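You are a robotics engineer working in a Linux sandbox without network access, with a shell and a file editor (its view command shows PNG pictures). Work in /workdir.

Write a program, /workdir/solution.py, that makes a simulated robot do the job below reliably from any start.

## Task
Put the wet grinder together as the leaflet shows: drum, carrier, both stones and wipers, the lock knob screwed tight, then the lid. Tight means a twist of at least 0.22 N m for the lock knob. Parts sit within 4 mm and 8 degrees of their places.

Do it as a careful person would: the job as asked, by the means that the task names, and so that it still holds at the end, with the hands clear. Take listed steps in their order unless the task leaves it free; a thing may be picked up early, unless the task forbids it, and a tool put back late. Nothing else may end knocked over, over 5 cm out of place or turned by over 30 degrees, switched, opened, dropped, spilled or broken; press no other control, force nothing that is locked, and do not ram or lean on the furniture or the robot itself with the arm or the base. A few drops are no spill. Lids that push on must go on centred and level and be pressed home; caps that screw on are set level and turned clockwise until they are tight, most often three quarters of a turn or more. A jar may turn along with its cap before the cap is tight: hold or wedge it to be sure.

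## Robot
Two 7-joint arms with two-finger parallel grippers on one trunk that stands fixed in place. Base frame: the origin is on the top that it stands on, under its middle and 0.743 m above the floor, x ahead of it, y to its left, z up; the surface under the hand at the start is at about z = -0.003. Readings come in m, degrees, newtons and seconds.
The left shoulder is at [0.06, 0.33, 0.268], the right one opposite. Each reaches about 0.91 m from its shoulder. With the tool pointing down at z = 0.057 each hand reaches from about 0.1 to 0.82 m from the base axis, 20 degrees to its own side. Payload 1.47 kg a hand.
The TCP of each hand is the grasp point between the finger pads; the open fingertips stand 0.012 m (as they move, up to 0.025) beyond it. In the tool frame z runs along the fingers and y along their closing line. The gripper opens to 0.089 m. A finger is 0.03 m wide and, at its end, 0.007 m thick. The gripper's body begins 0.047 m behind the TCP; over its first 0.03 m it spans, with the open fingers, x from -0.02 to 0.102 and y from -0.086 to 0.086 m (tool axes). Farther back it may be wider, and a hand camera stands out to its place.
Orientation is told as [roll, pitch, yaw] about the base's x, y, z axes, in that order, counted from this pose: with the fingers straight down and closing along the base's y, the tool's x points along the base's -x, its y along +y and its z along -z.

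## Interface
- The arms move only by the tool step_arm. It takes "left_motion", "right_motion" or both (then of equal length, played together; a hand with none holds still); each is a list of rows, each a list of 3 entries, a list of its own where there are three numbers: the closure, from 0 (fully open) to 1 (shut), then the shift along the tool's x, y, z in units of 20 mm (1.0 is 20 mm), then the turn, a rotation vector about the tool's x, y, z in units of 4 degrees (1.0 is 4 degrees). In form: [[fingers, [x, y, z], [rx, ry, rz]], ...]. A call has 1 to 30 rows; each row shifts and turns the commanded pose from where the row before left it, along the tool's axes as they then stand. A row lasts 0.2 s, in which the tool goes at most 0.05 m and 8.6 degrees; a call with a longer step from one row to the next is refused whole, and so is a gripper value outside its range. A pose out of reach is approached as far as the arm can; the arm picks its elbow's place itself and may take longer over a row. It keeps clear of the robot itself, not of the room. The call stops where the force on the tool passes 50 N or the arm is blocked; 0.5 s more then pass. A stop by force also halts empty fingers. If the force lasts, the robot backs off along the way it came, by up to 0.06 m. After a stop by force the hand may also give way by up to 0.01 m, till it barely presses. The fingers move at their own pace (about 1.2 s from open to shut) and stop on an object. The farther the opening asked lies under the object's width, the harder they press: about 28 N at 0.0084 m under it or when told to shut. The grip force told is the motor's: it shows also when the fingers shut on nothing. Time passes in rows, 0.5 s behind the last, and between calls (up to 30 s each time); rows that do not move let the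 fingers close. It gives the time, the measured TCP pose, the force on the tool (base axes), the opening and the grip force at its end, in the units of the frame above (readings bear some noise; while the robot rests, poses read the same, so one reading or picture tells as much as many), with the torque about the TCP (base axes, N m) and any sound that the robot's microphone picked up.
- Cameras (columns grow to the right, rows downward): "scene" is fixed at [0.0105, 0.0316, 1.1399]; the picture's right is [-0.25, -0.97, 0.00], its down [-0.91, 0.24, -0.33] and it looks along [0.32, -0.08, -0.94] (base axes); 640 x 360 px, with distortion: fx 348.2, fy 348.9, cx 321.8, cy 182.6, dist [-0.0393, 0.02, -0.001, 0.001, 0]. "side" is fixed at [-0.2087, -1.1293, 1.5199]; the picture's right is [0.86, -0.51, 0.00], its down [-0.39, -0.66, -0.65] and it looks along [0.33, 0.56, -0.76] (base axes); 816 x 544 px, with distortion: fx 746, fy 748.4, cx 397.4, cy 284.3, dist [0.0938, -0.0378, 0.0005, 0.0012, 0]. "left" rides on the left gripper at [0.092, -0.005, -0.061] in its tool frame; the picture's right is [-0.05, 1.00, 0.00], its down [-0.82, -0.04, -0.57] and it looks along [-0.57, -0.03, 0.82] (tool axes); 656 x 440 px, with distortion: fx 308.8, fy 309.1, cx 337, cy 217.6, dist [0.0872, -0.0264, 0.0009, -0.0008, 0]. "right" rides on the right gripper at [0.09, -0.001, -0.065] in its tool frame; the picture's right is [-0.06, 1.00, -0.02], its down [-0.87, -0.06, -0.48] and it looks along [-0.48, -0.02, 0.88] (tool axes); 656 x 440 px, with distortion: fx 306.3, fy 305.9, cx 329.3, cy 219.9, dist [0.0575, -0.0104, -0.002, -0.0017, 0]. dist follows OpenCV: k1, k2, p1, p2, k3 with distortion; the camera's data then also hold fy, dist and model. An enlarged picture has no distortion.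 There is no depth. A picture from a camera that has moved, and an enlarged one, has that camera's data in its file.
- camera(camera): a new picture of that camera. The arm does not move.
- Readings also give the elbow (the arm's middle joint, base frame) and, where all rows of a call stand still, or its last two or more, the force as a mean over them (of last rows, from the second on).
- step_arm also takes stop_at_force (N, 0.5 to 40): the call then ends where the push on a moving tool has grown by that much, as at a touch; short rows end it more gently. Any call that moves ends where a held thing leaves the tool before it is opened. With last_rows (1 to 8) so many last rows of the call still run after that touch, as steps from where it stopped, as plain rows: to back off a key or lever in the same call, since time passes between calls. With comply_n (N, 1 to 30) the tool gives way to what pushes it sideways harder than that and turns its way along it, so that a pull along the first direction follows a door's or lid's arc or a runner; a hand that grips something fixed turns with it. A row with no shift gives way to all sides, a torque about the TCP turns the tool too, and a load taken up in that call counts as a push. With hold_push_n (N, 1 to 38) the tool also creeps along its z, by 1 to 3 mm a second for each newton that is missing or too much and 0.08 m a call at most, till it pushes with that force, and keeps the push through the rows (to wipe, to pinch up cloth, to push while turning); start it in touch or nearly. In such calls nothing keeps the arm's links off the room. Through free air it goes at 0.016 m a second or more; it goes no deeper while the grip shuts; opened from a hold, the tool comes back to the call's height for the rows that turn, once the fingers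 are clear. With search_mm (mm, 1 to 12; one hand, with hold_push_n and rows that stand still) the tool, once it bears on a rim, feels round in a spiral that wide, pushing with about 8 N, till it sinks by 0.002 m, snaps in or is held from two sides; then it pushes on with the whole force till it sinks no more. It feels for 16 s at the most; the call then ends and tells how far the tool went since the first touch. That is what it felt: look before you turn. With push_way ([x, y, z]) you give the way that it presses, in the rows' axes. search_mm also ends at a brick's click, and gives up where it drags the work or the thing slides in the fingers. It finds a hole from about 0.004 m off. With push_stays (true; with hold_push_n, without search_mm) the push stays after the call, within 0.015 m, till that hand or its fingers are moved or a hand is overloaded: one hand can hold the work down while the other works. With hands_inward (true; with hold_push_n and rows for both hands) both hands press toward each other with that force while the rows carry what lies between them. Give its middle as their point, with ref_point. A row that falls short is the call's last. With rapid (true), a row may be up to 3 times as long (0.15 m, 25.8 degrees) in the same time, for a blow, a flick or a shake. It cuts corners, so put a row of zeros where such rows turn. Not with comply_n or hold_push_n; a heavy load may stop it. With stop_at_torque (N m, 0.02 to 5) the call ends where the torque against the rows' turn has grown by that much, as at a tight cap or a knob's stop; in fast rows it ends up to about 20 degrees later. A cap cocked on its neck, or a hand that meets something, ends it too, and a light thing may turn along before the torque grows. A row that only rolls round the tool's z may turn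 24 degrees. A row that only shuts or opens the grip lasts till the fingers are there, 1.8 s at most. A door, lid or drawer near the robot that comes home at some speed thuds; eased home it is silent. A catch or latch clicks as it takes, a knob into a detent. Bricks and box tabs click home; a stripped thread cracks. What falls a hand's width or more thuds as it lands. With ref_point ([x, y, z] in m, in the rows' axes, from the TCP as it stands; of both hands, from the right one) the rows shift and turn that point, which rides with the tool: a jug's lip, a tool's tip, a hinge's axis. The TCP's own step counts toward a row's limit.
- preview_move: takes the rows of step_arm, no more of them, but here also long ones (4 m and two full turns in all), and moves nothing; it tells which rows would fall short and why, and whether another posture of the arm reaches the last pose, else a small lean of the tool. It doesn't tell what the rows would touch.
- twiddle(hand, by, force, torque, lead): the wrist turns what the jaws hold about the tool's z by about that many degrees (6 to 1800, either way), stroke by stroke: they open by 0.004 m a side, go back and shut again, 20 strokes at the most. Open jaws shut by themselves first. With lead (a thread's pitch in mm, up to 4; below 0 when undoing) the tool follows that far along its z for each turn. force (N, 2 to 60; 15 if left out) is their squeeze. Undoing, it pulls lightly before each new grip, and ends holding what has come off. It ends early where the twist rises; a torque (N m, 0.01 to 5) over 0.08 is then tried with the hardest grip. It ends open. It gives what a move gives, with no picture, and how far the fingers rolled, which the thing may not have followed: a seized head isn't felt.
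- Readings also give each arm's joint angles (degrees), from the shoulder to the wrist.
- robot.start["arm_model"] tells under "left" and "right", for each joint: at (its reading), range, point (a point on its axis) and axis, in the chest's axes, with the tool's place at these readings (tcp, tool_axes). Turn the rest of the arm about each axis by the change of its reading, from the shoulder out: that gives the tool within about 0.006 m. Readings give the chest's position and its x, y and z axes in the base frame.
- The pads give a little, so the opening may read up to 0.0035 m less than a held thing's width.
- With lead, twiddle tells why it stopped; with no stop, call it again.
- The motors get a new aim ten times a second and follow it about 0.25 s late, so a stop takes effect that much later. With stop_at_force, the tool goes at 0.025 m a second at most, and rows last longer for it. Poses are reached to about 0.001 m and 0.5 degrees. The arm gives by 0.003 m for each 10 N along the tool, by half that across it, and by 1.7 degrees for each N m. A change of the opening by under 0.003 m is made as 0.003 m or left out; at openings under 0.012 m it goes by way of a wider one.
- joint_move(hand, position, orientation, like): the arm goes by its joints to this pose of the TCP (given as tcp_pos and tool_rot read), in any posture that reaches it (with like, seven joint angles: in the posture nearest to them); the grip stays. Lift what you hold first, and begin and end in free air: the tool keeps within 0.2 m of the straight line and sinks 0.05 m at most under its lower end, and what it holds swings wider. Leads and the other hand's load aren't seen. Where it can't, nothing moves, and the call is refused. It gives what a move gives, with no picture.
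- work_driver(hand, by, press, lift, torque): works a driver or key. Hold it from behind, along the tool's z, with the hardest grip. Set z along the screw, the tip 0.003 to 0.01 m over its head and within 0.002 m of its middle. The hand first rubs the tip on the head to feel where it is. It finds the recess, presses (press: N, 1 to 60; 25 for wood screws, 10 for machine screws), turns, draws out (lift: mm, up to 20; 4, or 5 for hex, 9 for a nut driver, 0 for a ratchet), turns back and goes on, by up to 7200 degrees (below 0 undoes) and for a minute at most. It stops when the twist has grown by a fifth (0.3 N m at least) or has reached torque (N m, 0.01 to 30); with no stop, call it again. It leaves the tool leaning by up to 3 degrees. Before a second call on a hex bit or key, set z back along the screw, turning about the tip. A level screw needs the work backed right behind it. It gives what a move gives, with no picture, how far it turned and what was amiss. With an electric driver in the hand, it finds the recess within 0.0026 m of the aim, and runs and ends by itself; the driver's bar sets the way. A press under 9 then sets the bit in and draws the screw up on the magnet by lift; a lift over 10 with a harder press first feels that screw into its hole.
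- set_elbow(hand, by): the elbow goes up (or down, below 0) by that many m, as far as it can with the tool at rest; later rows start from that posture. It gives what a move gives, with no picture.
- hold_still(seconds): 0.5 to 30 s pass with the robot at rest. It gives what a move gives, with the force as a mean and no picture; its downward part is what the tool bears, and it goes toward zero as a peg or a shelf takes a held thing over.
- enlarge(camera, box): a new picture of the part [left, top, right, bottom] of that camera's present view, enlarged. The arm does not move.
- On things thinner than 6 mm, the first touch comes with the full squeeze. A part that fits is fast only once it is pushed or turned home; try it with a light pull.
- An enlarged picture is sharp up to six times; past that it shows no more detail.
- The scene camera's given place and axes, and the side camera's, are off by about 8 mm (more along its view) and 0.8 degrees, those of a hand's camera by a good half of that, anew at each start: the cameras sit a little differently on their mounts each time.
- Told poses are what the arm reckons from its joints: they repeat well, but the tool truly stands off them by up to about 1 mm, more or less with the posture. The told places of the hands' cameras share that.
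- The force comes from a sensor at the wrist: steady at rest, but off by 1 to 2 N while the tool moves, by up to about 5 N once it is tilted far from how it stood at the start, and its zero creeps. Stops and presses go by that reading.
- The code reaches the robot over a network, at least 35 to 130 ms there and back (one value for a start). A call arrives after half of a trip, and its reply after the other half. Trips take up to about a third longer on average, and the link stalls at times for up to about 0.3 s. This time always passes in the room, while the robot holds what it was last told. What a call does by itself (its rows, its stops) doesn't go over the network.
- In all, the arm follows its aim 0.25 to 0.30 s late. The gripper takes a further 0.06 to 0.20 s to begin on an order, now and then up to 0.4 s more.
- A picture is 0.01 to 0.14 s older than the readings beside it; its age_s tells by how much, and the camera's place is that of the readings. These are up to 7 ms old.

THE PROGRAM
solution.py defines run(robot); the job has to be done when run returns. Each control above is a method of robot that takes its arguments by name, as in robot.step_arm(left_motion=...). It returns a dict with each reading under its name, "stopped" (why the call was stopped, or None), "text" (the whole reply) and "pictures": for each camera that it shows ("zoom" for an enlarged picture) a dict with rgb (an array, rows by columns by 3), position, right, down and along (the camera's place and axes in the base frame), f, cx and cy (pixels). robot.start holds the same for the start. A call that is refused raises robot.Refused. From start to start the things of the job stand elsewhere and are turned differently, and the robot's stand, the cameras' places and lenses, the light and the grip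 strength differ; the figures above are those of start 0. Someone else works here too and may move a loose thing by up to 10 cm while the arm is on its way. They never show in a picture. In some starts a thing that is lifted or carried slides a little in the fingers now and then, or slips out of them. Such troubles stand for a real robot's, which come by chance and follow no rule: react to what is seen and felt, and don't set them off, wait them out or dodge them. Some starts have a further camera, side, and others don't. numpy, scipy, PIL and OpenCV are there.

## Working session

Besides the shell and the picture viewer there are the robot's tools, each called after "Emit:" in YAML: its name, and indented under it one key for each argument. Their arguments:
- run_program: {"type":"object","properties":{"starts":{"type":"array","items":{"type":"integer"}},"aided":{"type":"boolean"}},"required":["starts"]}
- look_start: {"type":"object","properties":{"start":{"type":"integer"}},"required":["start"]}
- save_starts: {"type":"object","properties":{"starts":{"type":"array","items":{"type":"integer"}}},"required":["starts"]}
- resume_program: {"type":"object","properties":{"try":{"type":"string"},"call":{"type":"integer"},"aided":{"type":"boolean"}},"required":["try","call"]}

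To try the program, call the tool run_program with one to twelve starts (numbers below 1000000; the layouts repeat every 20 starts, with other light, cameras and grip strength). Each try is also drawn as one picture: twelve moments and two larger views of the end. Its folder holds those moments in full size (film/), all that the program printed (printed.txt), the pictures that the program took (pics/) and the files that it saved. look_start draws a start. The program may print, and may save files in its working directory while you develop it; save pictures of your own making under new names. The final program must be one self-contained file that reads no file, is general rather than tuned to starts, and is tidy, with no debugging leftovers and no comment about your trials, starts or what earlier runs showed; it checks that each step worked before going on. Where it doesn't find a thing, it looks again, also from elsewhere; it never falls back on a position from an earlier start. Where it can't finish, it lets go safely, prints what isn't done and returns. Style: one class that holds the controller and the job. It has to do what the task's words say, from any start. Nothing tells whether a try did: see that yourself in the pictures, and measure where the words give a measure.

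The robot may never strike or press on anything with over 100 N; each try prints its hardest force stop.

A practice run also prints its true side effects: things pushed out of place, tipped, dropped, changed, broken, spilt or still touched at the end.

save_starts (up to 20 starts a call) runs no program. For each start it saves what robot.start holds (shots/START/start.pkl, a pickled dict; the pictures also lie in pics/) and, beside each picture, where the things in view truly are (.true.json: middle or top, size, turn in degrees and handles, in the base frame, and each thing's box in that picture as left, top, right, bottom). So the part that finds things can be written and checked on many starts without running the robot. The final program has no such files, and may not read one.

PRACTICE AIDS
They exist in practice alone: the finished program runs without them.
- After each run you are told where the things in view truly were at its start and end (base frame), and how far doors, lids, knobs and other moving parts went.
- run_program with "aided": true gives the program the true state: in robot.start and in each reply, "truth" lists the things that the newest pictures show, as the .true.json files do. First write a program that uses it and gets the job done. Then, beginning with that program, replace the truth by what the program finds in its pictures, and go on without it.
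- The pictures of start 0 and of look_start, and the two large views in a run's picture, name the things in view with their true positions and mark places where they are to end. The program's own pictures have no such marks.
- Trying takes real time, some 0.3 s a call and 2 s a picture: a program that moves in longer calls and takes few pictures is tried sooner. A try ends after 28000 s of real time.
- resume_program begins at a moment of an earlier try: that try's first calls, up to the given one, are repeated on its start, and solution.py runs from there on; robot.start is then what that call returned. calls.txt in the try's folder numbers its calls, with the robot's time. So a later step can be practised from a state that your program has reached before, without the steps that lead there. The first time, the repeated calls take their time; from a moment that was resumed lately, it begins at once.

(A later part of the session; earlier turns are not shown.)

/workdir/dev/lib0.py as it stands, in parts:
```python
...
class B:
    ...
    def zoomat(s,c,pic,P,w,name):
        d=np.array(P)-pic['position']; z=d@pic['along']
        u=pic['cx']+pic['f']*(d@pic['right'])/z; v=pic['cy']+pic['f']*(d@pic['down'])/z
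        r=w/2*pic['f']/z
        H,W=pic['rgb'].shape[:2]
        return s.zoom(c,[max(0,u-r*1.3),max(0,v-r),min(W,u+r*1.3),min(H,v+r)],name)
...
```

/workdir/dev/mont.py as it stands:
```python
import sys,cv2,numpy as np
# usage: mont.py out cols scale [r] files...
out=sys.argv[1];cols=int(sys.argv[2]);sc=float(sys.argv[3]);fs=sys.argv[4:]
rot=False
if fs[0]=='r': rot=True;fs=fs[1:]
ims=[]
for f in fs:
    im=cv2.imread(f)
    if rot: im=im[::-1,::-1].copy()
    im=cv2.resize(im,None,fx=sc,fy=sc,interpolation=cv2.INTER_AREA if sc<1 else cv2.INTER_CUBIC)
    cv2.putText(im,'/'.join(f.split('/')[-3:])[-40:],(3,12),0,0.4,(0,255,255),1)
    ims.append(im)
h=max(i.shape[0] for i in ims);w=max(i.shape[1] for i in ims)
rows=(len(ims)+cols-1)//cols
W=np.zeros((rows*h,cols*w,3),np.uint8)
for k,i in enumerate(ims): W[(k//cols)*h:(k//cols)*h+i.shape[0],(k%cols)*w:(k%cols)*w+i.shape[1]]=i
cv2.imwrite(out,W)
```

View /workdir/dev/m.png

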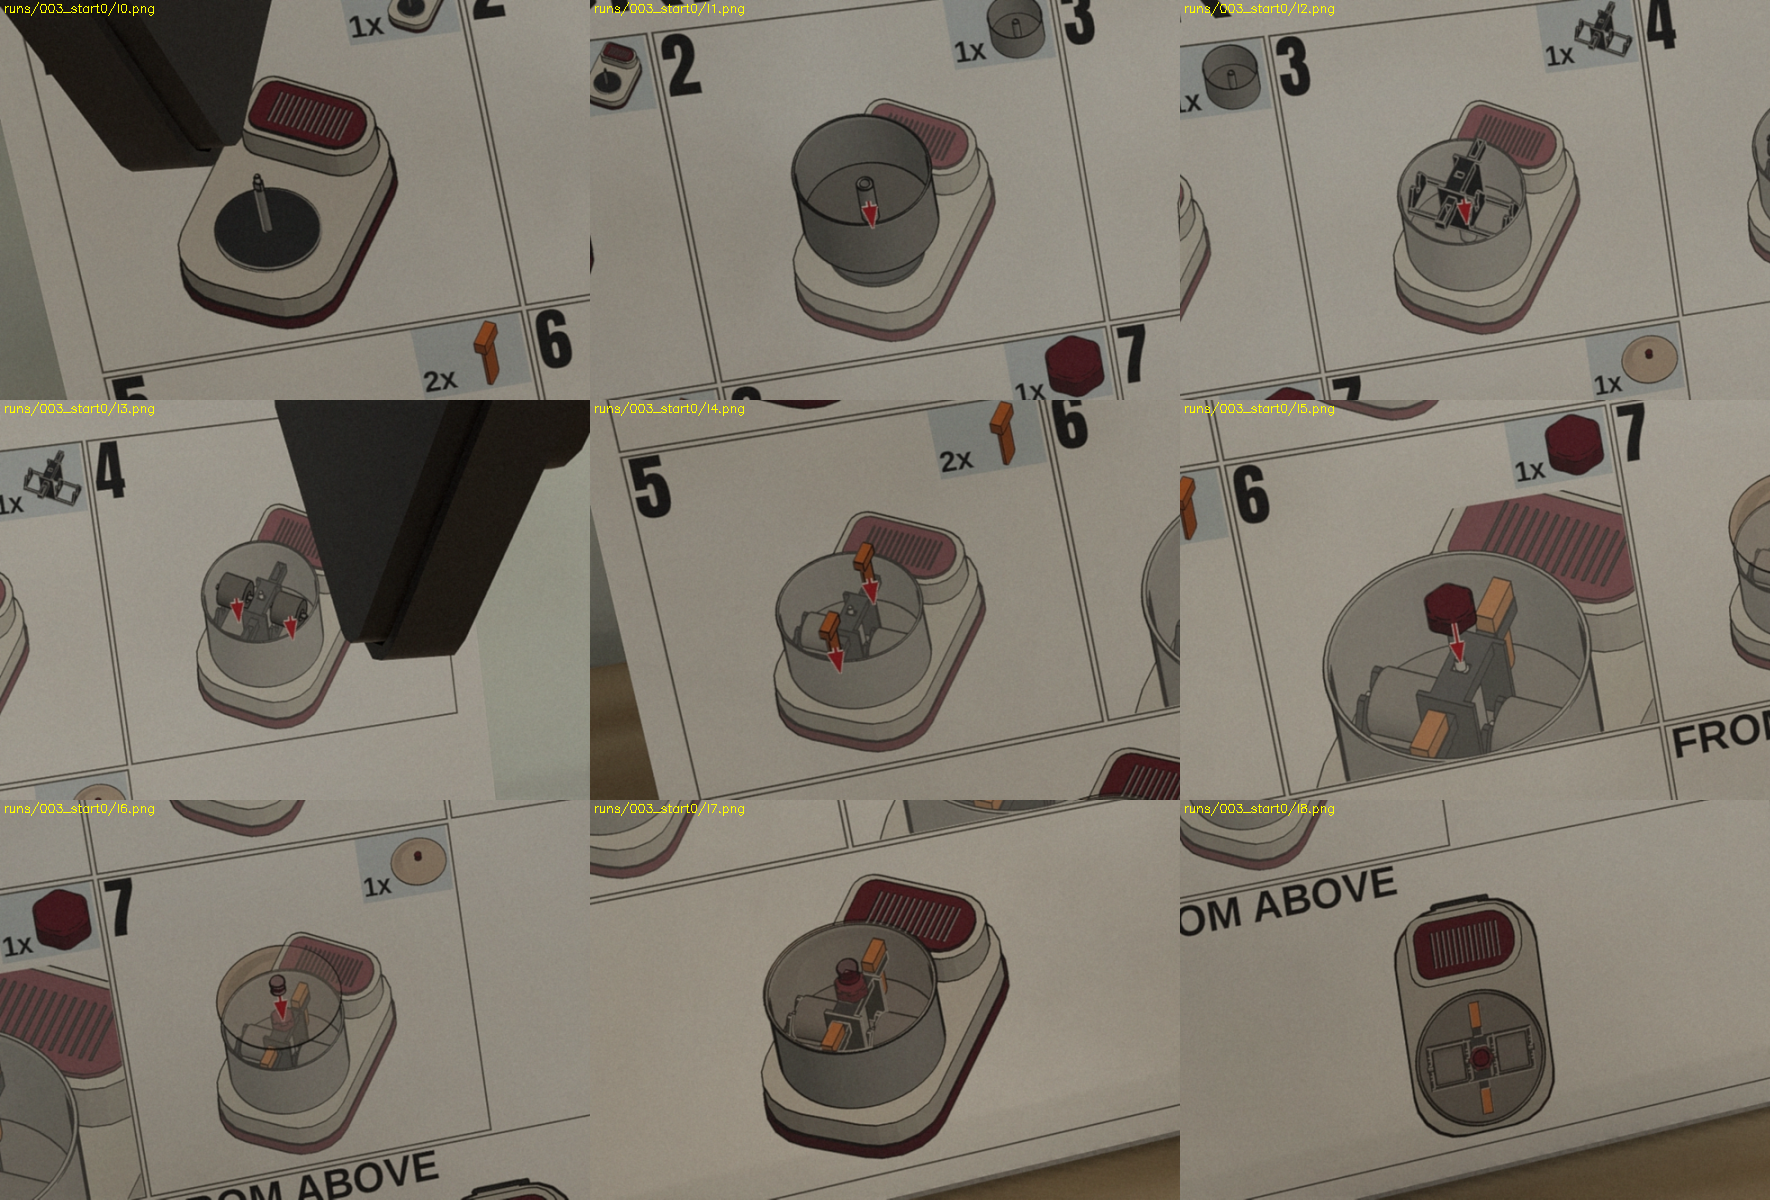

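View /workdir/dev/m2.png

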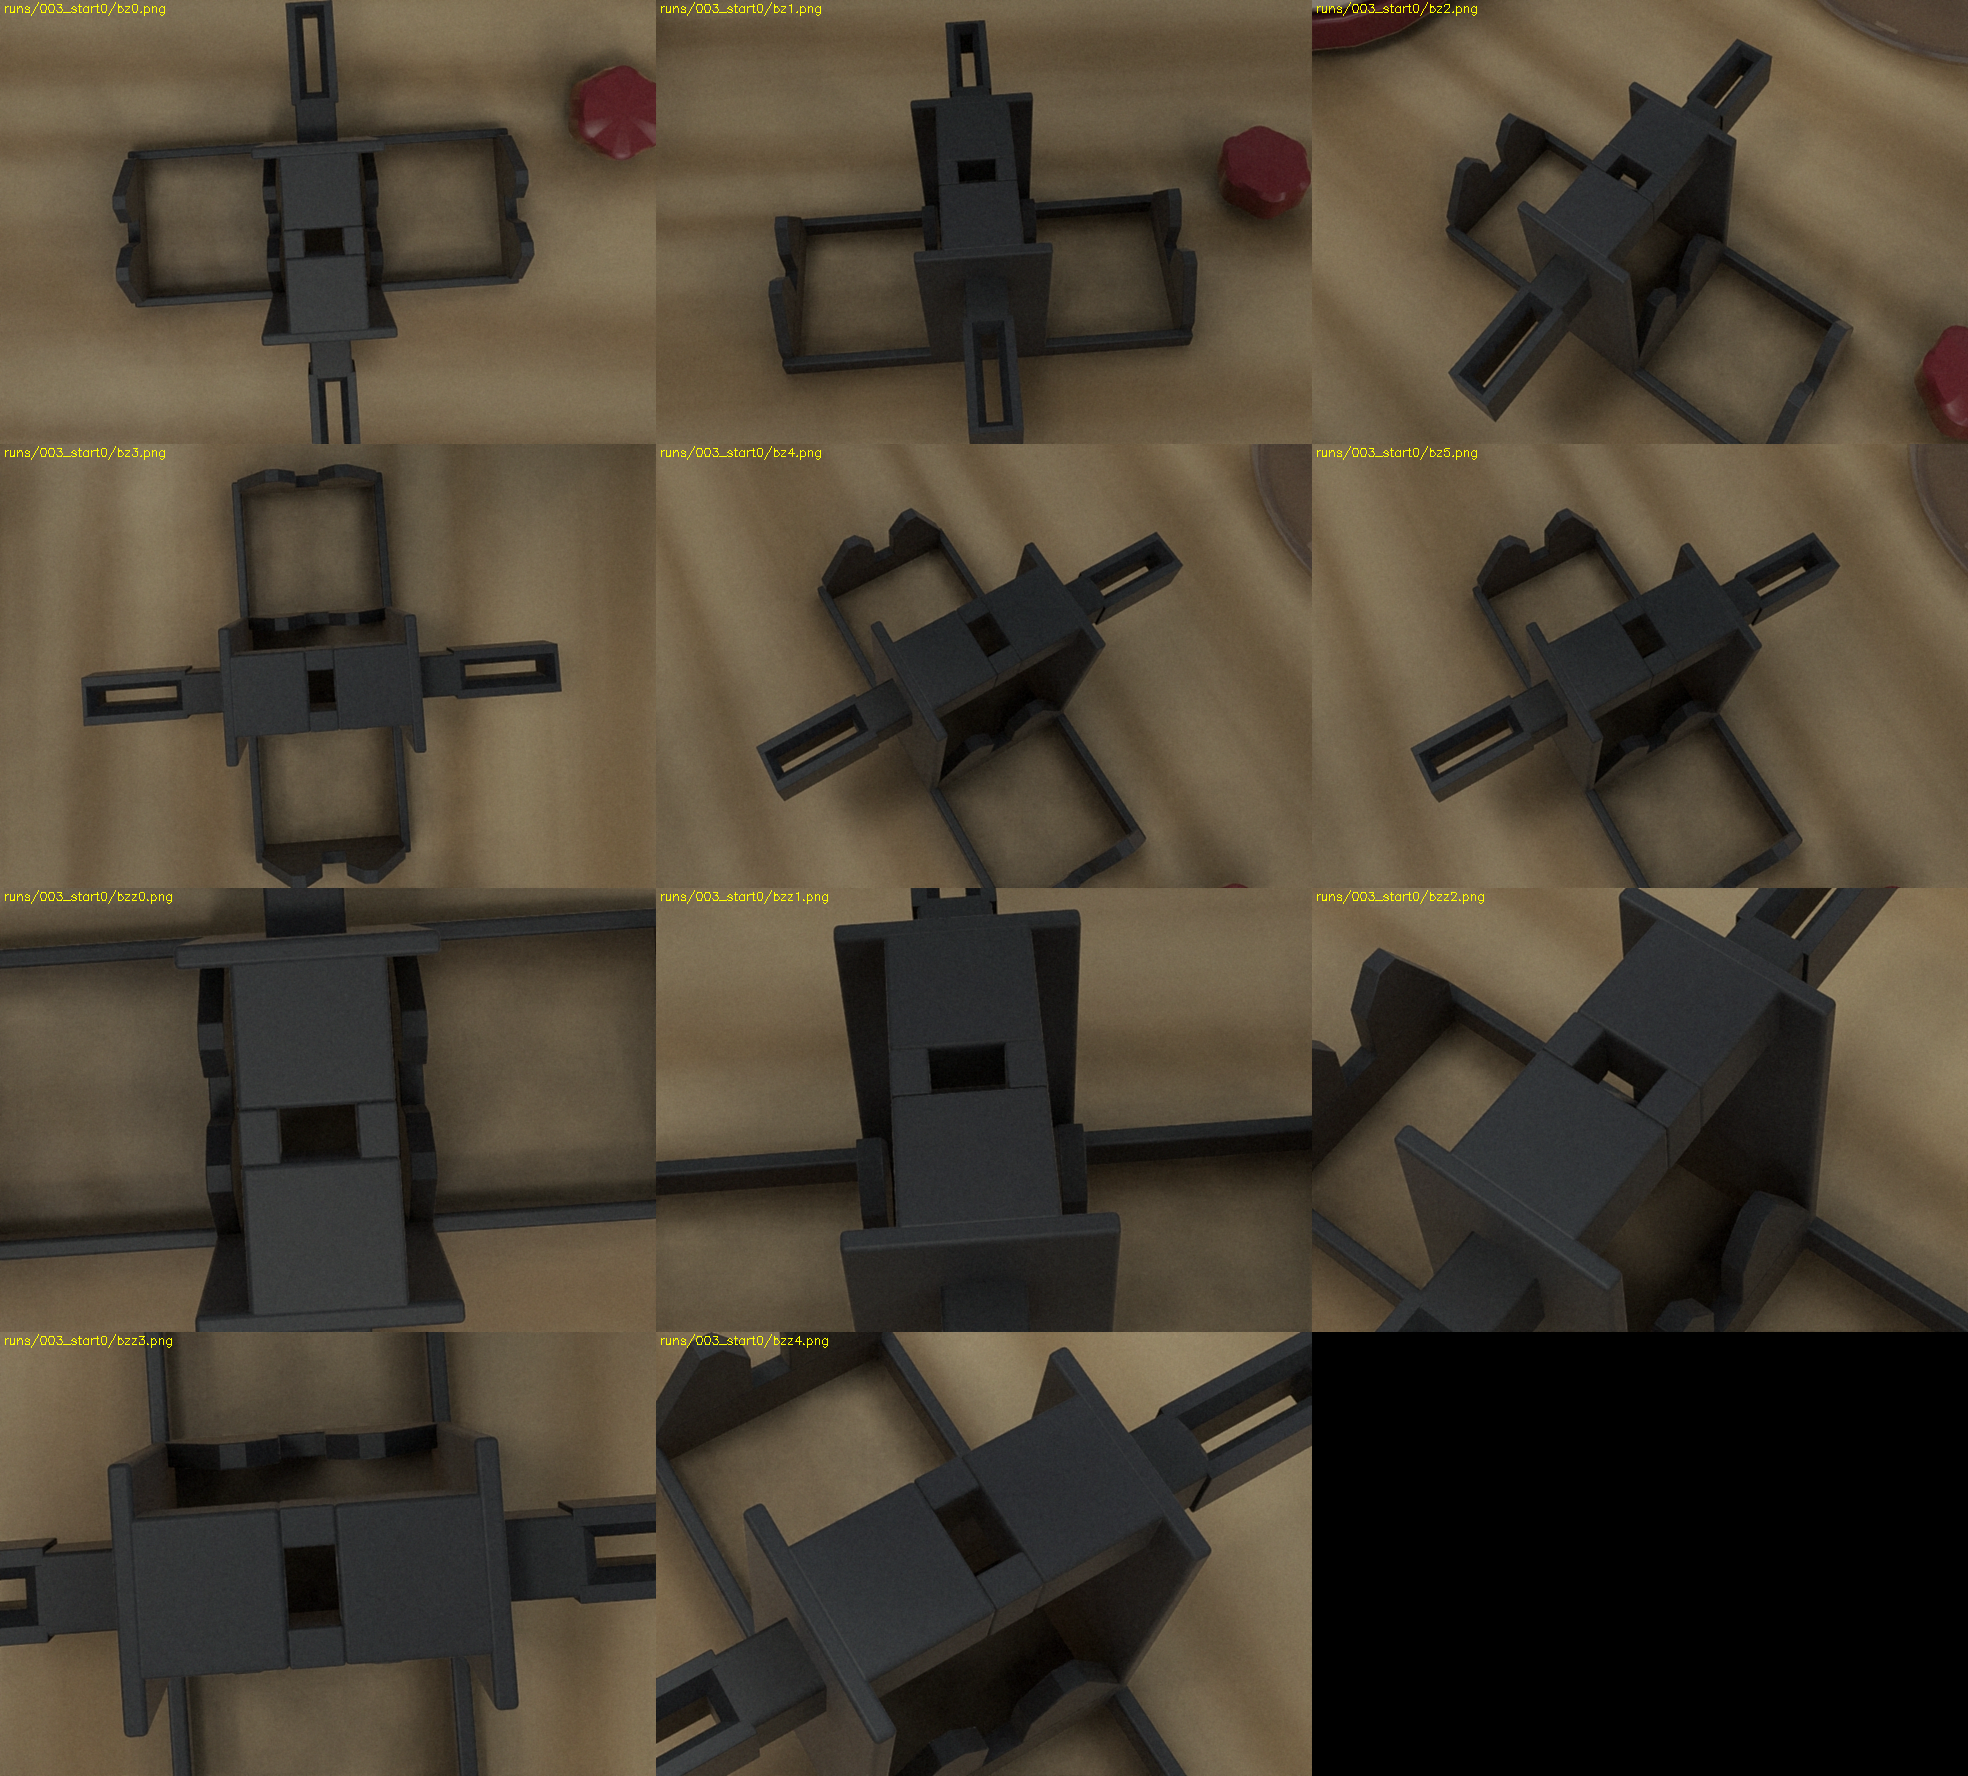

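View /workdir/dev/m3.png

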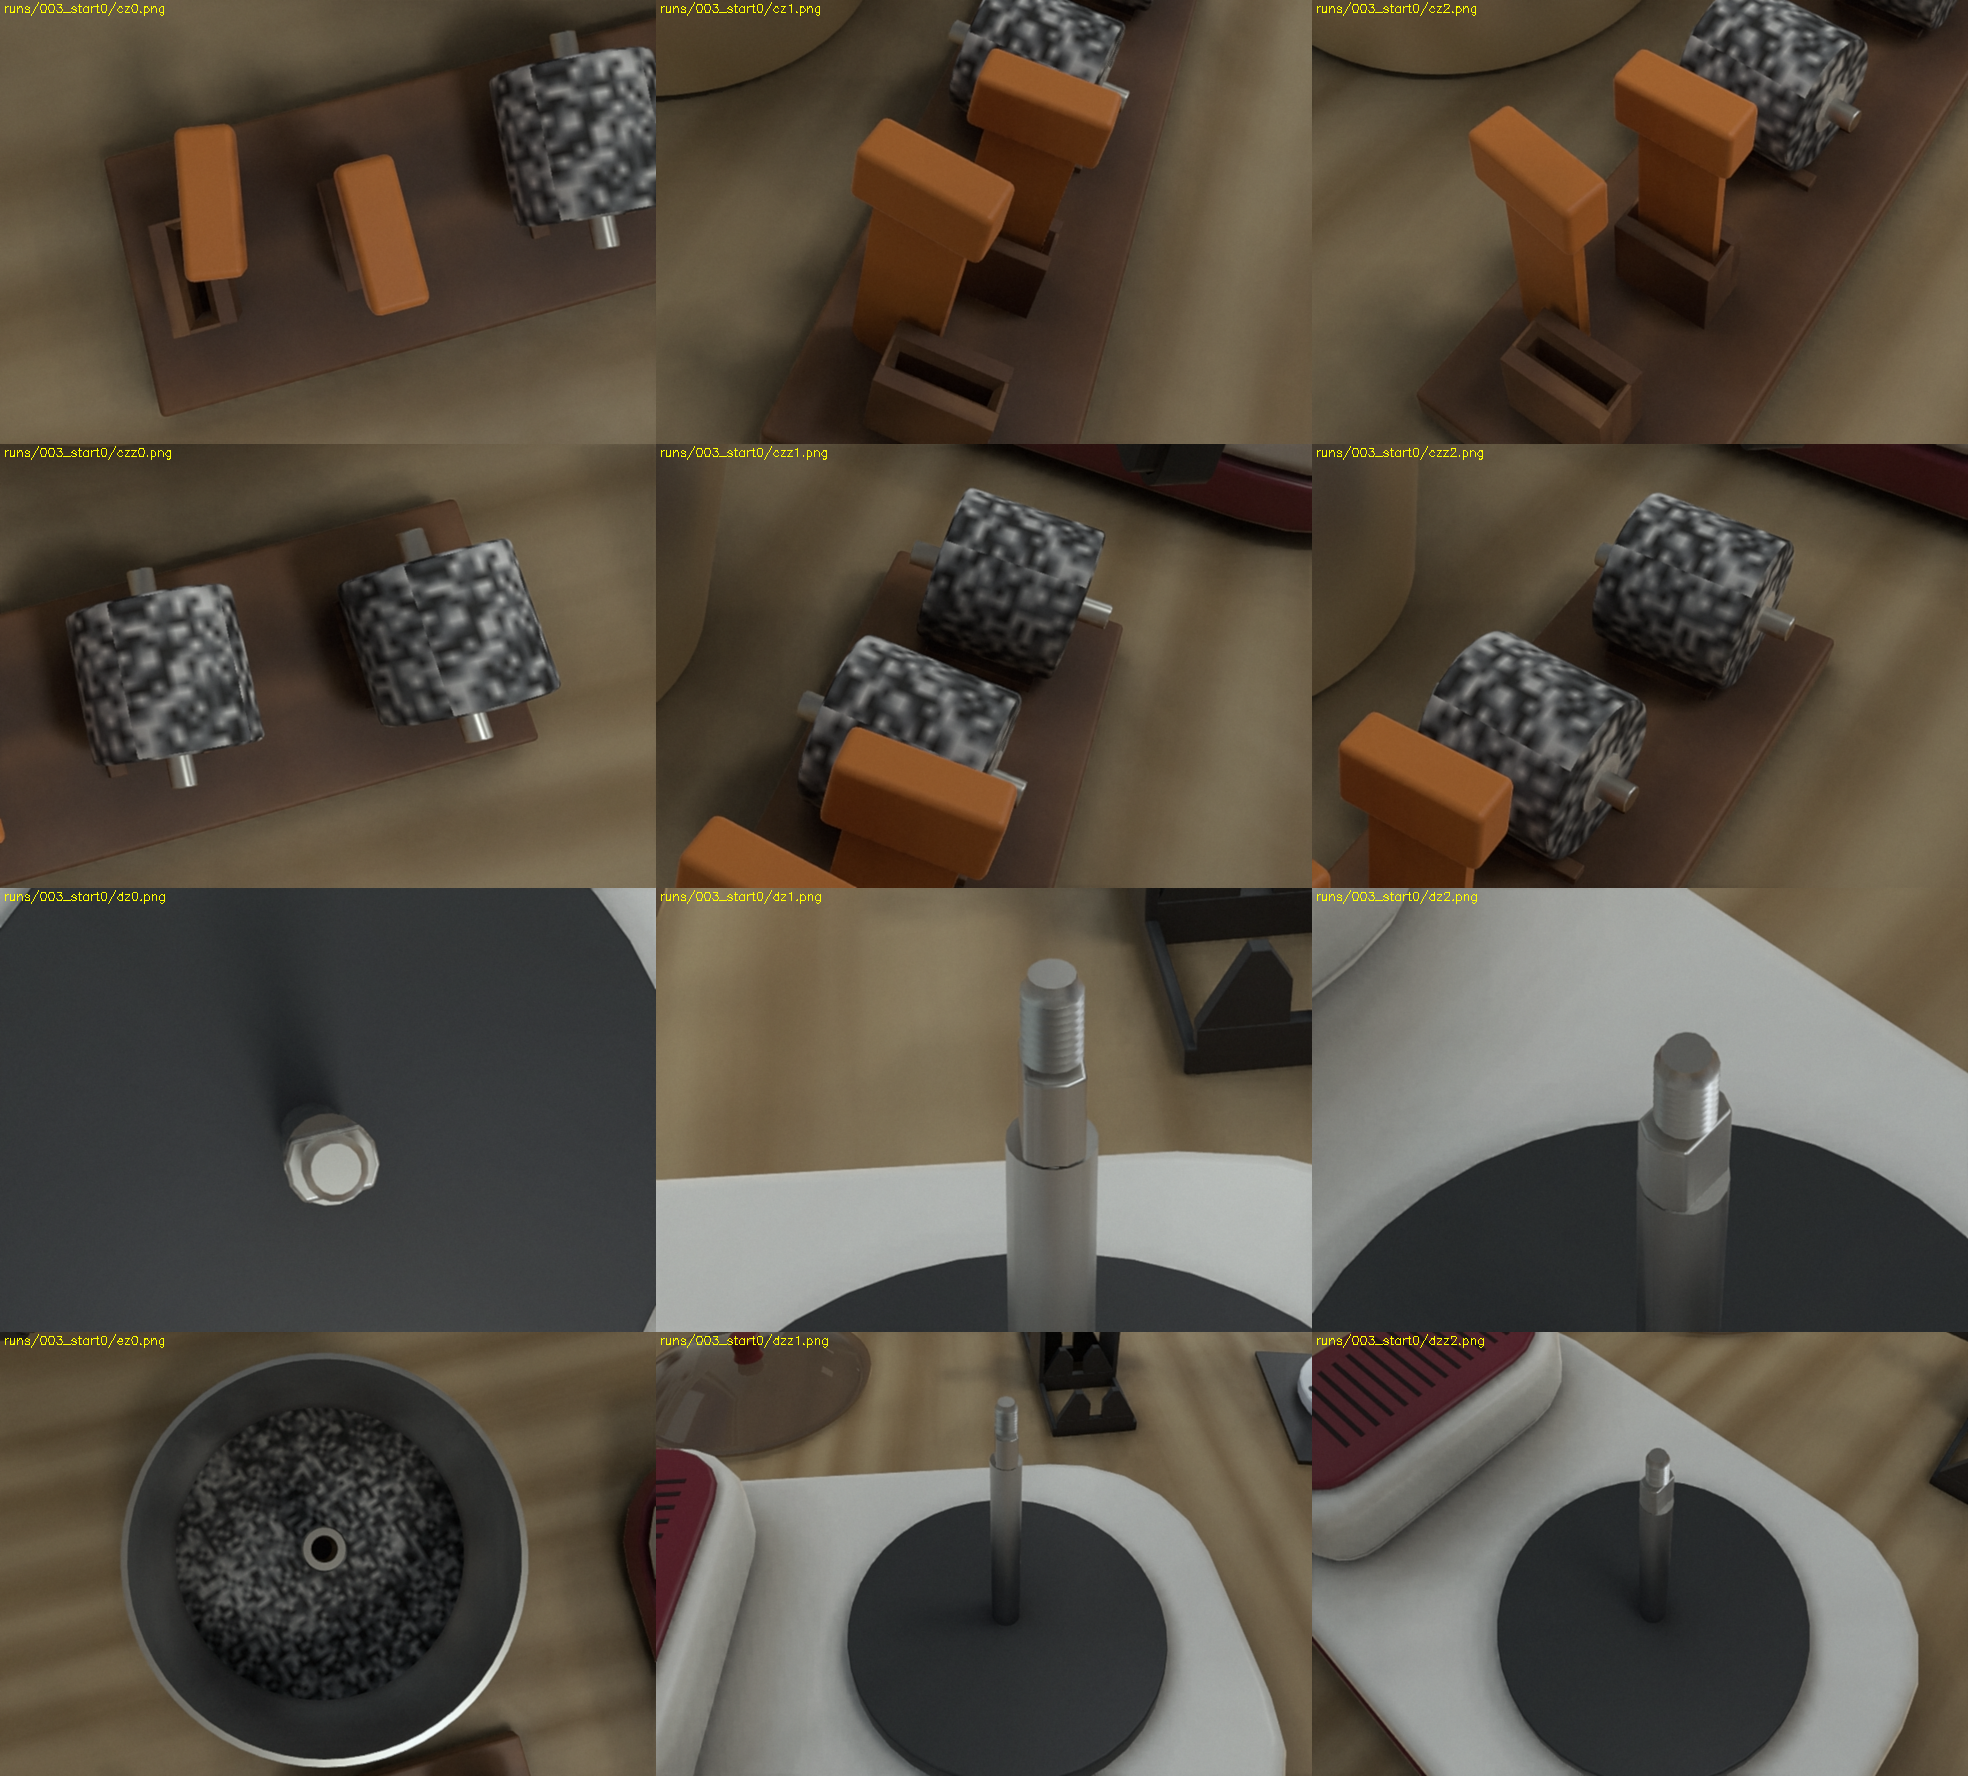

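```bash
cd /workdir
cat > dev/vis.py <<'E'
import numpy as np, cv2
from types import SimpleNamespace as Bag
from scipy.spatial import ConvexHull
from scipy.spatial.transform import Rotation

def rot(v): return Rotation.from_rotvec(v).as_matrix()
def rz(deg): return rot([0,0,np.radians(deg)])
def pose(R=np.eye(3),p=(0,0,0)):
    T=np.eye(4);T[:3,:3]=R;T[:3,3]=p;return T
def inv(T): return pose(T[:3,:3].T,-T[:3,:3].T@T[:3,3])
def apply(T,P): return np.asarray(P)@T[:3,:3].T+T[:3,3]
def twist(v): return pose(rot(v[3:]),v[:3])

def box(x0,x1,y0,y1,z0,z1):
    return np.array([[x,y,z] for x in (x0,x1) for y in (y0,y1) for z in (z0,z1)],float)
def lathe(profile,n=48):
    a=np.arange(n)*2*np.pi/n
    return np.vstack([np.c_[r*np.cos(a),r*np.sin(a),np.full(n,z)] for r,z in profile])
def prism_x(outline,x0,x1):
    return np.array([[x,y,z] for x in (x0,x1) for y,z in outline],float)

def make_model(solids,loops=(),step=2.0,crease=35):
    """solids: convex vertex sets (mm); loops: closed lines lying on an upward face."""
    V=np.vstack(list(solids)+list(loops)); planes=[];E=[];off=0
    for k,S in enumerate(solids):
        h=ConvexHull(S); eq=h.equations
        planes.append(np.unique(np.round(eq,5),axis=0))
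        for f,(tri,nb) in enumerate(zip(h.simplices,h.neighbors)):
            for c in range(3):
                if nb[c]>f and eq[f,:3]@eq[nb[c],:3]<0.9999:
                    E.append((tri[(c+1)%3]+off,tri[(c+2)%3]+off,k,*eq[f,:3],*eq[nb[c],:3],eq[f,:3]@eq[nb[c],:3]<np.cos(np.radians(crease))))
        off+=len(S)
    for L in loops:
        for c in range(len(L)): E.append((off+c,off+(c+1)%len(L),-1,0,0,1,0,0,1,True))
        off+=len(L)
    E=np.array(E,float); i,j=E[:,0].astype(int),E[:,1].astype(int)
    ln=np.linalg.norm(V[i]-V[j],axis=1); n=np.maximum(1,np.round(ln/step)).astype(int)
    e=np.repeat(np.arange(len(E)),n); t=np.concatenate([(np.arange(k)+.5)/k for k in n])
    P=V[i[e]]*(1-t[:,None])+V[j[e]]*t[:,None]
    keep=np.ones(len(P),bool)
    for k,pl in enumerate(planes):
        keep&=~(((P@pl[:,:3].T+pl[:,3]).max(1)<0.05)&(E[e,2]!=k)&(E[e,2]>=0))
    e,t,P=e[keep],t[keep],P[keep]
    return Bag(P=P/1000,D=(V[j[e]]-V[i[e]])/ln[e,None],n1=E[e,3:6],n2=E[e,6:9],sharp=E[e,9]>0,owner=E[e,2].astype(int),
               w=np.minimum(1,ln[e]/n[e]/step),planes=[pl*[1,1,1,.001] for pl in planes],V=V/1000,ij=(i[e],j[e],t))

def blocked(planes,eye,P,near=0.0004,far=None):
    """Which sight lines from eye to P pass through one of the convex solids."""
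    d=P-eye; L=np.linalg.norm(d,axis=1); hit=np.zeros(len(P),bool)
    for pl in planes:
        a=pl[:,:3]@eye+pl[:,3]+0.00005; b=d@pl[:,:3].T
        t=-a/np.where(np.abs(b)<1e-12,1e-12,b)
        t0=np.where(b<0,t,0).max(1); t1=np.where(b>=0,t,1e9).min(1)
        hit|=(t0<t1)&(t0<(1-near/L if far is None else far))&(t1>0)
    return hit

def make_view(pic,hand=None):
    U,_,Vt=np.linalg.svd(np.c_[pic['right'],pic['down'],pic['along']])
    rgb=pic['rgb']
    return Bag(rgb=rgb,told=pose(U@Vt,pic['position']),T=pose(U@Vt,pic['position']),f=np.array([pic['f'],pic.get('fy',pic['f'])]),c=np.array([pic['cx'],pic['cy']]),
               dist=np.array(pic['dist']) if 'dist' in pic else None,hand=hand,
               img=cv2.GaussianBlur(np.sqrt(rgb.astype(np.float32)/255),(0,0),0.8))
PIX=0.5
def project(v,P,T=None):
    T=v.T if T is None else T
    q=(np.asarray(P)-T[:3,3])@T[:3,:3]
    x=q[...,:2]/np.maximum(q[...,2:],1e-3)
    if v.dist is not None:
        k1,k2,p1,p2,_=v.dist; a,b=x[...,0],x[...,1]; r=np.minimum(a*a+b*b,2.2); g=1+k1*r+k2*r*r
        x=np.stack([a*g+2*p1*a*b+p2*(r+2*a*a),b*g+p1*(r+2*b*b)+2*p2*a*b],-1)
    return x*v.f+v.c-PIX
def rays(v,uv):
    uv=np.asarray(uv,float).reshape(-1,2)+PIX
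    x=(uv-v.c)/v.f
    if v.dist is not None: x=cv2.undistortPoints(x[:,None],np.eye(3),v.dist)[:,0]
    return np.c_[x,np.ones(len(x))]@v.T[:3,:3].T
def on_level(v,uv,z):
    d=rays(v,uv); return v.T[:3,3]+d*((z-v.T[2,3])/d[:,2:])
def sample(img,uv):
    uv=np.asarray(uv,np.float32)
    return cv2.remap(img,uv[...,0],uv[...,1],cv2.INTER_LINEAR,borderMode=cv2.BORDER_REPLICATE)

def seen_edges(m,v,T,s,creases=True,others=()):
    """indices of visible edge samples, pixel places, outward pixel normals, whether on the outline"""
    eye=apply(inv(T),v.T[:3,3])/s
    d=eye-m.P; f1=(d*m.n1).sum(1)>0; f2=(d*m.n2).sum(1)>0
    k=np.flatnonzero((f1!=f2)|(f1&f2&m.sharp&(creases|(m.owner<0))))
    W=apply(T,m.P[k]*s); uv=project(v,W); H,Wd=v.rgb.shape[:2]
    ok=(uv[:,0]>3)&(uv[:,0]<Wd-4)&(uv[:,1]>3)&(uv[:,1]<H-4)
    k,W,uv=k[ok],W[ok],uv[ok]
    ok=~blocked(m.planes,eye,m.P[k])
    for om,oT,os in others:
        ok&=~blocked(om.planes,apply(inv(oT),v.T[:3,3])/os,apply(inv(oT),W)/os)
    k,W,uv=k[ok],W[ok],uv[ok]
    tan=project(v,W+m.D[k]@T[:3,:3].T*1e-4)-uv
    ln=np.linalg.norm(tan,axis=1); n=np.c_[tan[:,1],-tan[:,0]]/np.maximum(ln,1e-9)[:,None]
    out=project(v,W+(m.n1[k]+m.n2[k])@T[:3,:3].T*1e-4)-uv
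    n*=np.where((n*out).sum(1)<0,-1,1)[:,None]
    side=np.cross(m.D[k],d[k]); side/=np.maximum(np.linalg.norm(side,axis=1),1e-9)[:,None]
    side*=np.sign((side*(m.n1[k]+m.n2[k])).sum(1))[:,None]
    rim=(f1!=f2)[k]&~blocked(m.planes,eye,m.P[k]+side*0.0006,far=1e3)
    return k,uv,n,rim

def edge_offsets(img,uv,n,reach,floor=0.004):
    """signed distance along n to the most likely edge, and its strength"""
    R=int(np.ceil(reach))+2; o=np.arange(-R,R+1.); t=np.c_[-n[:,1],n[:,0]]
    prof=sum(sample(img,uv[:,None]+o[None,:,None]*n[:,None]+a*t[:,None]) for a in (-2,-1,0,1,2))/5
    g=np.linalg.norm(prof[:,2:]-prof[:,:-2],axis=2)/2; o=o[1:-1]
    peak=(g[:,1:-1]>=g[:,:-2])&(g[:,1:-1]>g[:,2:])&(g[:,1:-1]>floor)
    sc=np.where(peak,np.sqrt(g[:,1:-1])*np.exp(-.5*(o[1:-1]/reach*1.5)**2),0)
    b=sc.argmax(1)+1; r=np.arange(len(uv))
    lo,mid,hi=g[r,b-1],g[r,b],g[r,b+1]
    return o[b]+0.5*(lo-hi)/np.minimum(lo-2*mid+hi,-1e-9),np.where(sc.max(1)>0,mid,0)
E
cat > dev/shape.py <<'E'
# dev: joint fit of shape parameters, object poses, hand-eye
import pickle,sys
from vis import *
def load(f,hand): 
    v=make_view(pickle.load(open(f,'rb')),hand); v.name=f; v.T0=v.told.copy(); return v
def draw(v,items,creases=True):
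    im=(255*(v.rgb/255.)**0.7).astype(np.uint8)[...,::-1].copy()
    for m,T,s in items:
        k,uv,n,rim=seen_edges(m,v,T,s,creases,[o for o in items if o[0] is not m or o[1] is not T])
        for p,r in zip(uv,rim): cv2.circle(im,(int(p[0]*16),int(p[1]*16)),10,(0,255,0) if r else (0,0,255),-1,cv2.LINE_AA,4)
    return im
def tile(ims,cols,out,sc=1,flip=True):
    ims=[cv2.resize(i[::-1,::-1] if flip else i,None,fx=sc,fy=sc,interpolation=cv2.INTER_AREA) for i in ims]
    h=max(i.shape[0] for i in ims);w=max(i.shape[1] for i in ims)
    W=np.zeros(((len(ims)+cols-1)//cols*h,cols*w,3),np.uint8)
    for k,i in enumerate(ims): W[(k//cols)*h:(k//cols)*h+i.shape[0],(k%cols)*w:(k%cols)*w+i.shape[1]]=i
    cv2.imwrite(out,W)
def fit(views,objs,he,reaches,free_shape=True,free_he=True,creases=True,vsig=(0.0004,0.001),he_sig=(0.005,0.008),verbose=True):
    """objs: list of Bag(fn,par(dict),fixed(set),T,dof(list of 0..5 in own frame),views(optional list))"""
    for v in views:
        if not hasattr(v,'d'): v.d=np.zeros(6)
    for reach in reaches:
        for v in views: v.T=v.T0@twist(he[v.hand])@twist(v.d)
        idx={};N=0
        for h in he: idx[h]=N;N+=6
        for v in views: idx[id(v)]=N;N+=6
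        for o in objs:
            o.m=make_model(*o.fn(**o.par),step=getattr(o,'step',2.0)); idx[id(o)]=N;N+=6
            if id(o.par) not in idx: idx[id(o.par)]=N;N+=len(o.par)
        A=[];B=[];Wt=[]
        for o in objs:
            i,j,t=o.m.ij; dP=[]
            for key in o.par:
                q=dict(o.par);q[key]+=0.01; so,lo=o.fn(**q); V=np.vstack(list(so)+list(lo))/1000
                dP.append((V[i]*(1-t[:,None])+V[j]*t[:,None]-o.m.P)/0.01)
            for v in getattr(o,'views',views):
                k,uv,n,rim=seen_edges(o.m,v,o.T,1,creases,[(p.m,p.T,1) for p in objs if p is not o])
                if len(k)<5: continue
                W=apply(o.T,o.m.P[k]); mpp=np.linalg.norm(W-v.T[:3,3],axis=1).mean()/v.f[0]
                rp=max(1.5,reach/1000/mpp)
                off,st=edge_offsets(v.img,uv,n,rp)
                J=np.zeros((len(k),N))
                for a in range(6):
                    e=np.zeros(6);e[a]=1e-6
                    c=((project(v,W,v.T@twist(e))-uv)*n).sum(1)/1e-6
                    J[:,idx[v.hand]+a]=c;J[:,idx[id(v)]+a]=c
                    J[:,idx[id(o)]+a]=((project(v,apply(o.T@twist(e),o.m.P[k]))-uv)*n).sum(1)/1e-6
                for a,d in enumerate(dP):
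                    J[:,idx[id(o.par)]+a]=((project(v,apply(o.T,o.m.P[k]+d[k]*0.01))-uv)*n).sum(1)/0.01
                ok=st>0
                A.append(J[ok]/rp*3);B.append(off[ok]/rp*3);Wt.append((np.minimum(1,st/0.02)*o.m.w[k]*np.where(rim,1,0.4))[ok])
                v.res=np.median(np.abs(off[ok]))*mpp*1000
        A=np.vstack(A);B=np.concatenate(B);Wt=np.concatenate(Wt)*0.2
        pr=np.zeros(N);x0=np.zeros(N)
        for h in he: pr[idx[h]:idx[h]+6]=1/np.repeat(he_sig,3)**2 if free_he else 1e16; x0[idx[h]:idx[h]+6]=-he[h] if free_he else 0
        for v in views: pr[idx[id(v)]:idx[id(v)]+6]=1/np.repeat(vsig,3)**2;x0[idx[id(v)]:idx[id(v)]+6]=-v.d
        for o in objs:
            pr[idx[id(o)]:idx[id(o)]+6]=[1e3 if a in o.dof else 1e16 for a in range(6)]
            pr[idx[id(o.par)]:idx[id(o.par)]+len(o.par)]=[1 if free_shape and k not in o.fixed else 1e9 for k in o.par]
        x=np.zeros(N)
        for it in range(6):
            w=Wt/(1+(B-A@x)**2*(0.3 if it<2 else 1))
            H=A.T@(A*w[:,None])+np.diag(pr); sc=1/np.sqrt(np.diag(H))
            x=sc*np.linalg.solve(H*sc*sc[:,None],sc*(A.T@(w*B)+pr*x0))
        for h in he: he[h]=he[h]+x[idx[h]:idx[h]+6]
        for v in views: v.d=v.d+x[idx[id(v)]:idx[id(v)]+6]
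        done=set()
        for o in objs:
            o.T=o.T@twist(x[idx[id(o)]:idx[id(o)]+6])
            if id(o.par) in done: continue
            done.add(id(o.par))
            for a,k in enumerate(o.par): o.par[k]+=x[idx[id(o.par)]+a]
    for v in views: v.T=v.T0@twist(he[v.hand])@twist(v.d)
    for o in objs: o.m=make_model(*o.fn(**o.par),step=getattr(o,'step',2.0))
    if verbose:
        for h in he: print(h,'he mm',np.round(he[h][:3]*1000,2),'deg',np.round(np.degrees(he[h][3:]),3))
        for o in objs: print(o.fn.__name__,np.round(o.T[:3,3]*1000,2),np.round(Rotation.from_matrix(o.T[:3,:3]).as_euler('xyz',degrees=True),2),{k:round(float(a),2) for k,a in o.par.items()})
        print('res',[round(float(getattr(v,'res',-1)),2) for v in views]); print('view d',[round(float(np.linalg.norm(v.d[:3])*1000),2) for v in views])
E
cat > dev/g_car.py <<'E'
from shape import *
def carrier(H=80,pw=19.5,py0=25.8,py1=28.8,bw=11.5,bz=69,hx=5.8,hy=3.9,rx=72,ry0=25.5,ry1=28.5,rh=8,ox0=69,ox1=73,ix0=13.5,ix1=17.5,
            nb=25.5,nbz=9,nt0=9,nt1=12,nh=38,nw=3.8,nz1=30,nz0=20,aw=6,az0=58,az1=70,ky0=41,ky1=74.5,kw=6.7,kz0=57,kz1=70,sw=4,sy0=43.5,sy1=71.5):
    S=[box(-bw,bw,-py0,py0,bz,H)];L=[np.array([[-hx,-hy,H],[hx,-hy,H],[hx,hy,H],[-hx,hy,H]])]
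    for g in (1,-1):
        f=np.array([g,g,1]);f2=np.array([g,-g,1])
        S+=[box(-pw,pw,py0,py1,0,H)*f,box(-rx,rx,ry0,ry1,0,rh)*f,box(-aw,aw,py1,ky0,az0,az1)*f,box(-kw,kw,ky0,ky1,kz0,kz1)*f]
        L+=[np.array([[-sw,sy0,kz1],[sw,sy0,kz1],[sw,sy1,kz1],[-sw,sy1,kz1]])*f]
        for x0,x1 in ((ox0,ox1),(ix0,ix1)):
            h=prism_x([(nw,0),(nb,0),(nb,nbz),(nt1,nh),(nt0,nh),(nw,nz1)],x0,x1)
            S+=[h*f,h*f2,box(x0,x1,-nw,nw,0,nz0)*f]
    return S,L
import inspect
def pars(fn): return {k:float(p.default) for k,p in inspect.signature(fn).parameters.items()}
if __name__=='__main__':
    d='../runs/003_start0/'
    views=[load(d+n+'.pkl','right') for n in 'bz0 bz1 bz2 bz3 bz4 bzz0 bzz1 bzz2 bzz3 bzz4'.split()]+[load('../runs/002_start0/b1.pkl','right')]
    o=Bag(fn=carrier,par=pars(carrier),fixed=set(),T=pose(rz(-77),[0.287,-0.352,-0.003]),dof=[0,1,2,5])
    he={'right':np.zeros(6)}
    fit(views,[o],he,[8,8,6,6,4,4,3],free_shape=False)
    fit(views,[o],he,[3,3,2,2,2,1.5,1.5,1,1,1,.7,.7,.5,.5])
    tile([draw(v,[(o.m,o.T,1)]) for v in [views[i] for i in (0,1,2,4,7,9)]],3,'m.png')
    pickle.dump((he,o.par,o.T),open('car.pkl','wb'))
E
cd dev; time python3 g_car.py
```

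```text
right he mm [-4.52  2.65 -1.03] deg [0.085 0.384 0.289]
carrier [ 287.52 -352.83   -3.16] [  0.     0.   -76.91] {'H': 80.0, 'pw': 19.5, 'py0': 25.8, 'py1': 28.8, 'bw': 11.5, 'bz': 69.0, 'hx': 5.8, 'hy': 3.9, 'rx': 72.0, 'ry0': 25.5, 'ry1': 28.5, 'rh': 8.0, 'ox0': 69.0, 'ox1': 73.0, 'ix0': 13.5, 'ix1': 17.5, 'nb': 25.5, 'nbz': 9.0, 'nt0': 9.0, 'nt1': 12.0, 'nh': 38.0, 'nw': 3.8, 'nz1': 30.0, 'nz0': 20.0, 'aw': 6.0, 'az0': 58.0, 'az1': 70.0, 'ky0': 41.0, 'ky1': 74.5, 'kw': 6.7, 'kz0': 57.0, 'kz1': 70.0, 'sw': 4.0, 'sy0': 43.5, 'sy1': 71.5}
res [0.62, 0.43, 0.46, 0.65, 0.44, 0.51, 0.38, 0.51, 0.48, 0.37, 0.64]
view d [0.1, 0.27, 0.16, 0.29, 0.33, 0.39, 0.16, 0.16, 0.26, 0.32, 0.68]
right he mm [-4.73  2.62 -5.22] deg [-0.122  0.493  0.093]
carrier [ 287.49 -352.59   -2.65] [ -0.    -0.   -76.77] {'H': 79.64, 'pw': 20.0, 'py0': 26.06, 'py1': 29.33, 'bw': 11.96, 'bz': 67.66, 'hx': 5.89, 'hy': 4.17, 'rx': 72.57, 'ry0': 26.17, 'ry1': 29.37, 'rh': 7.73, 'ox0': 68.29, 'ox1': 72.73, 'ix0': 15.64, 'ix1': 20.19, 'nb': 26.51, 'nbz': 13.73, 'nt0': 10.15, 'nt1': 14.73, 'nh': 35.6, 'nw': 4.46, 'nz1': 26.51, 'nz0': 13.37, 'aw': 6.44, 'az0': 53.29, 'az1': 66.49, 'ky0': 41.97, 'ky1': 74.26, 'kw': 7.42, 'kz0': 52.66, 'kz1': 67.03, 'sw': 4.64, 'sy0': 43.34, 'sy1': 72.9}
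res [0.09, 0.06, 0.09, 0.07, 0.09, 0.05, 0.08, 0.06, 0.07, 0.06, 0.11]
view d [0.3, 0.5, 0.17, 0.45, 0.14, 0.18, 0.27, 0.2, 0.53, 0.29, 0.55]
real	0m5.868s
user	0m8.307s
sys	0m0.232s
```

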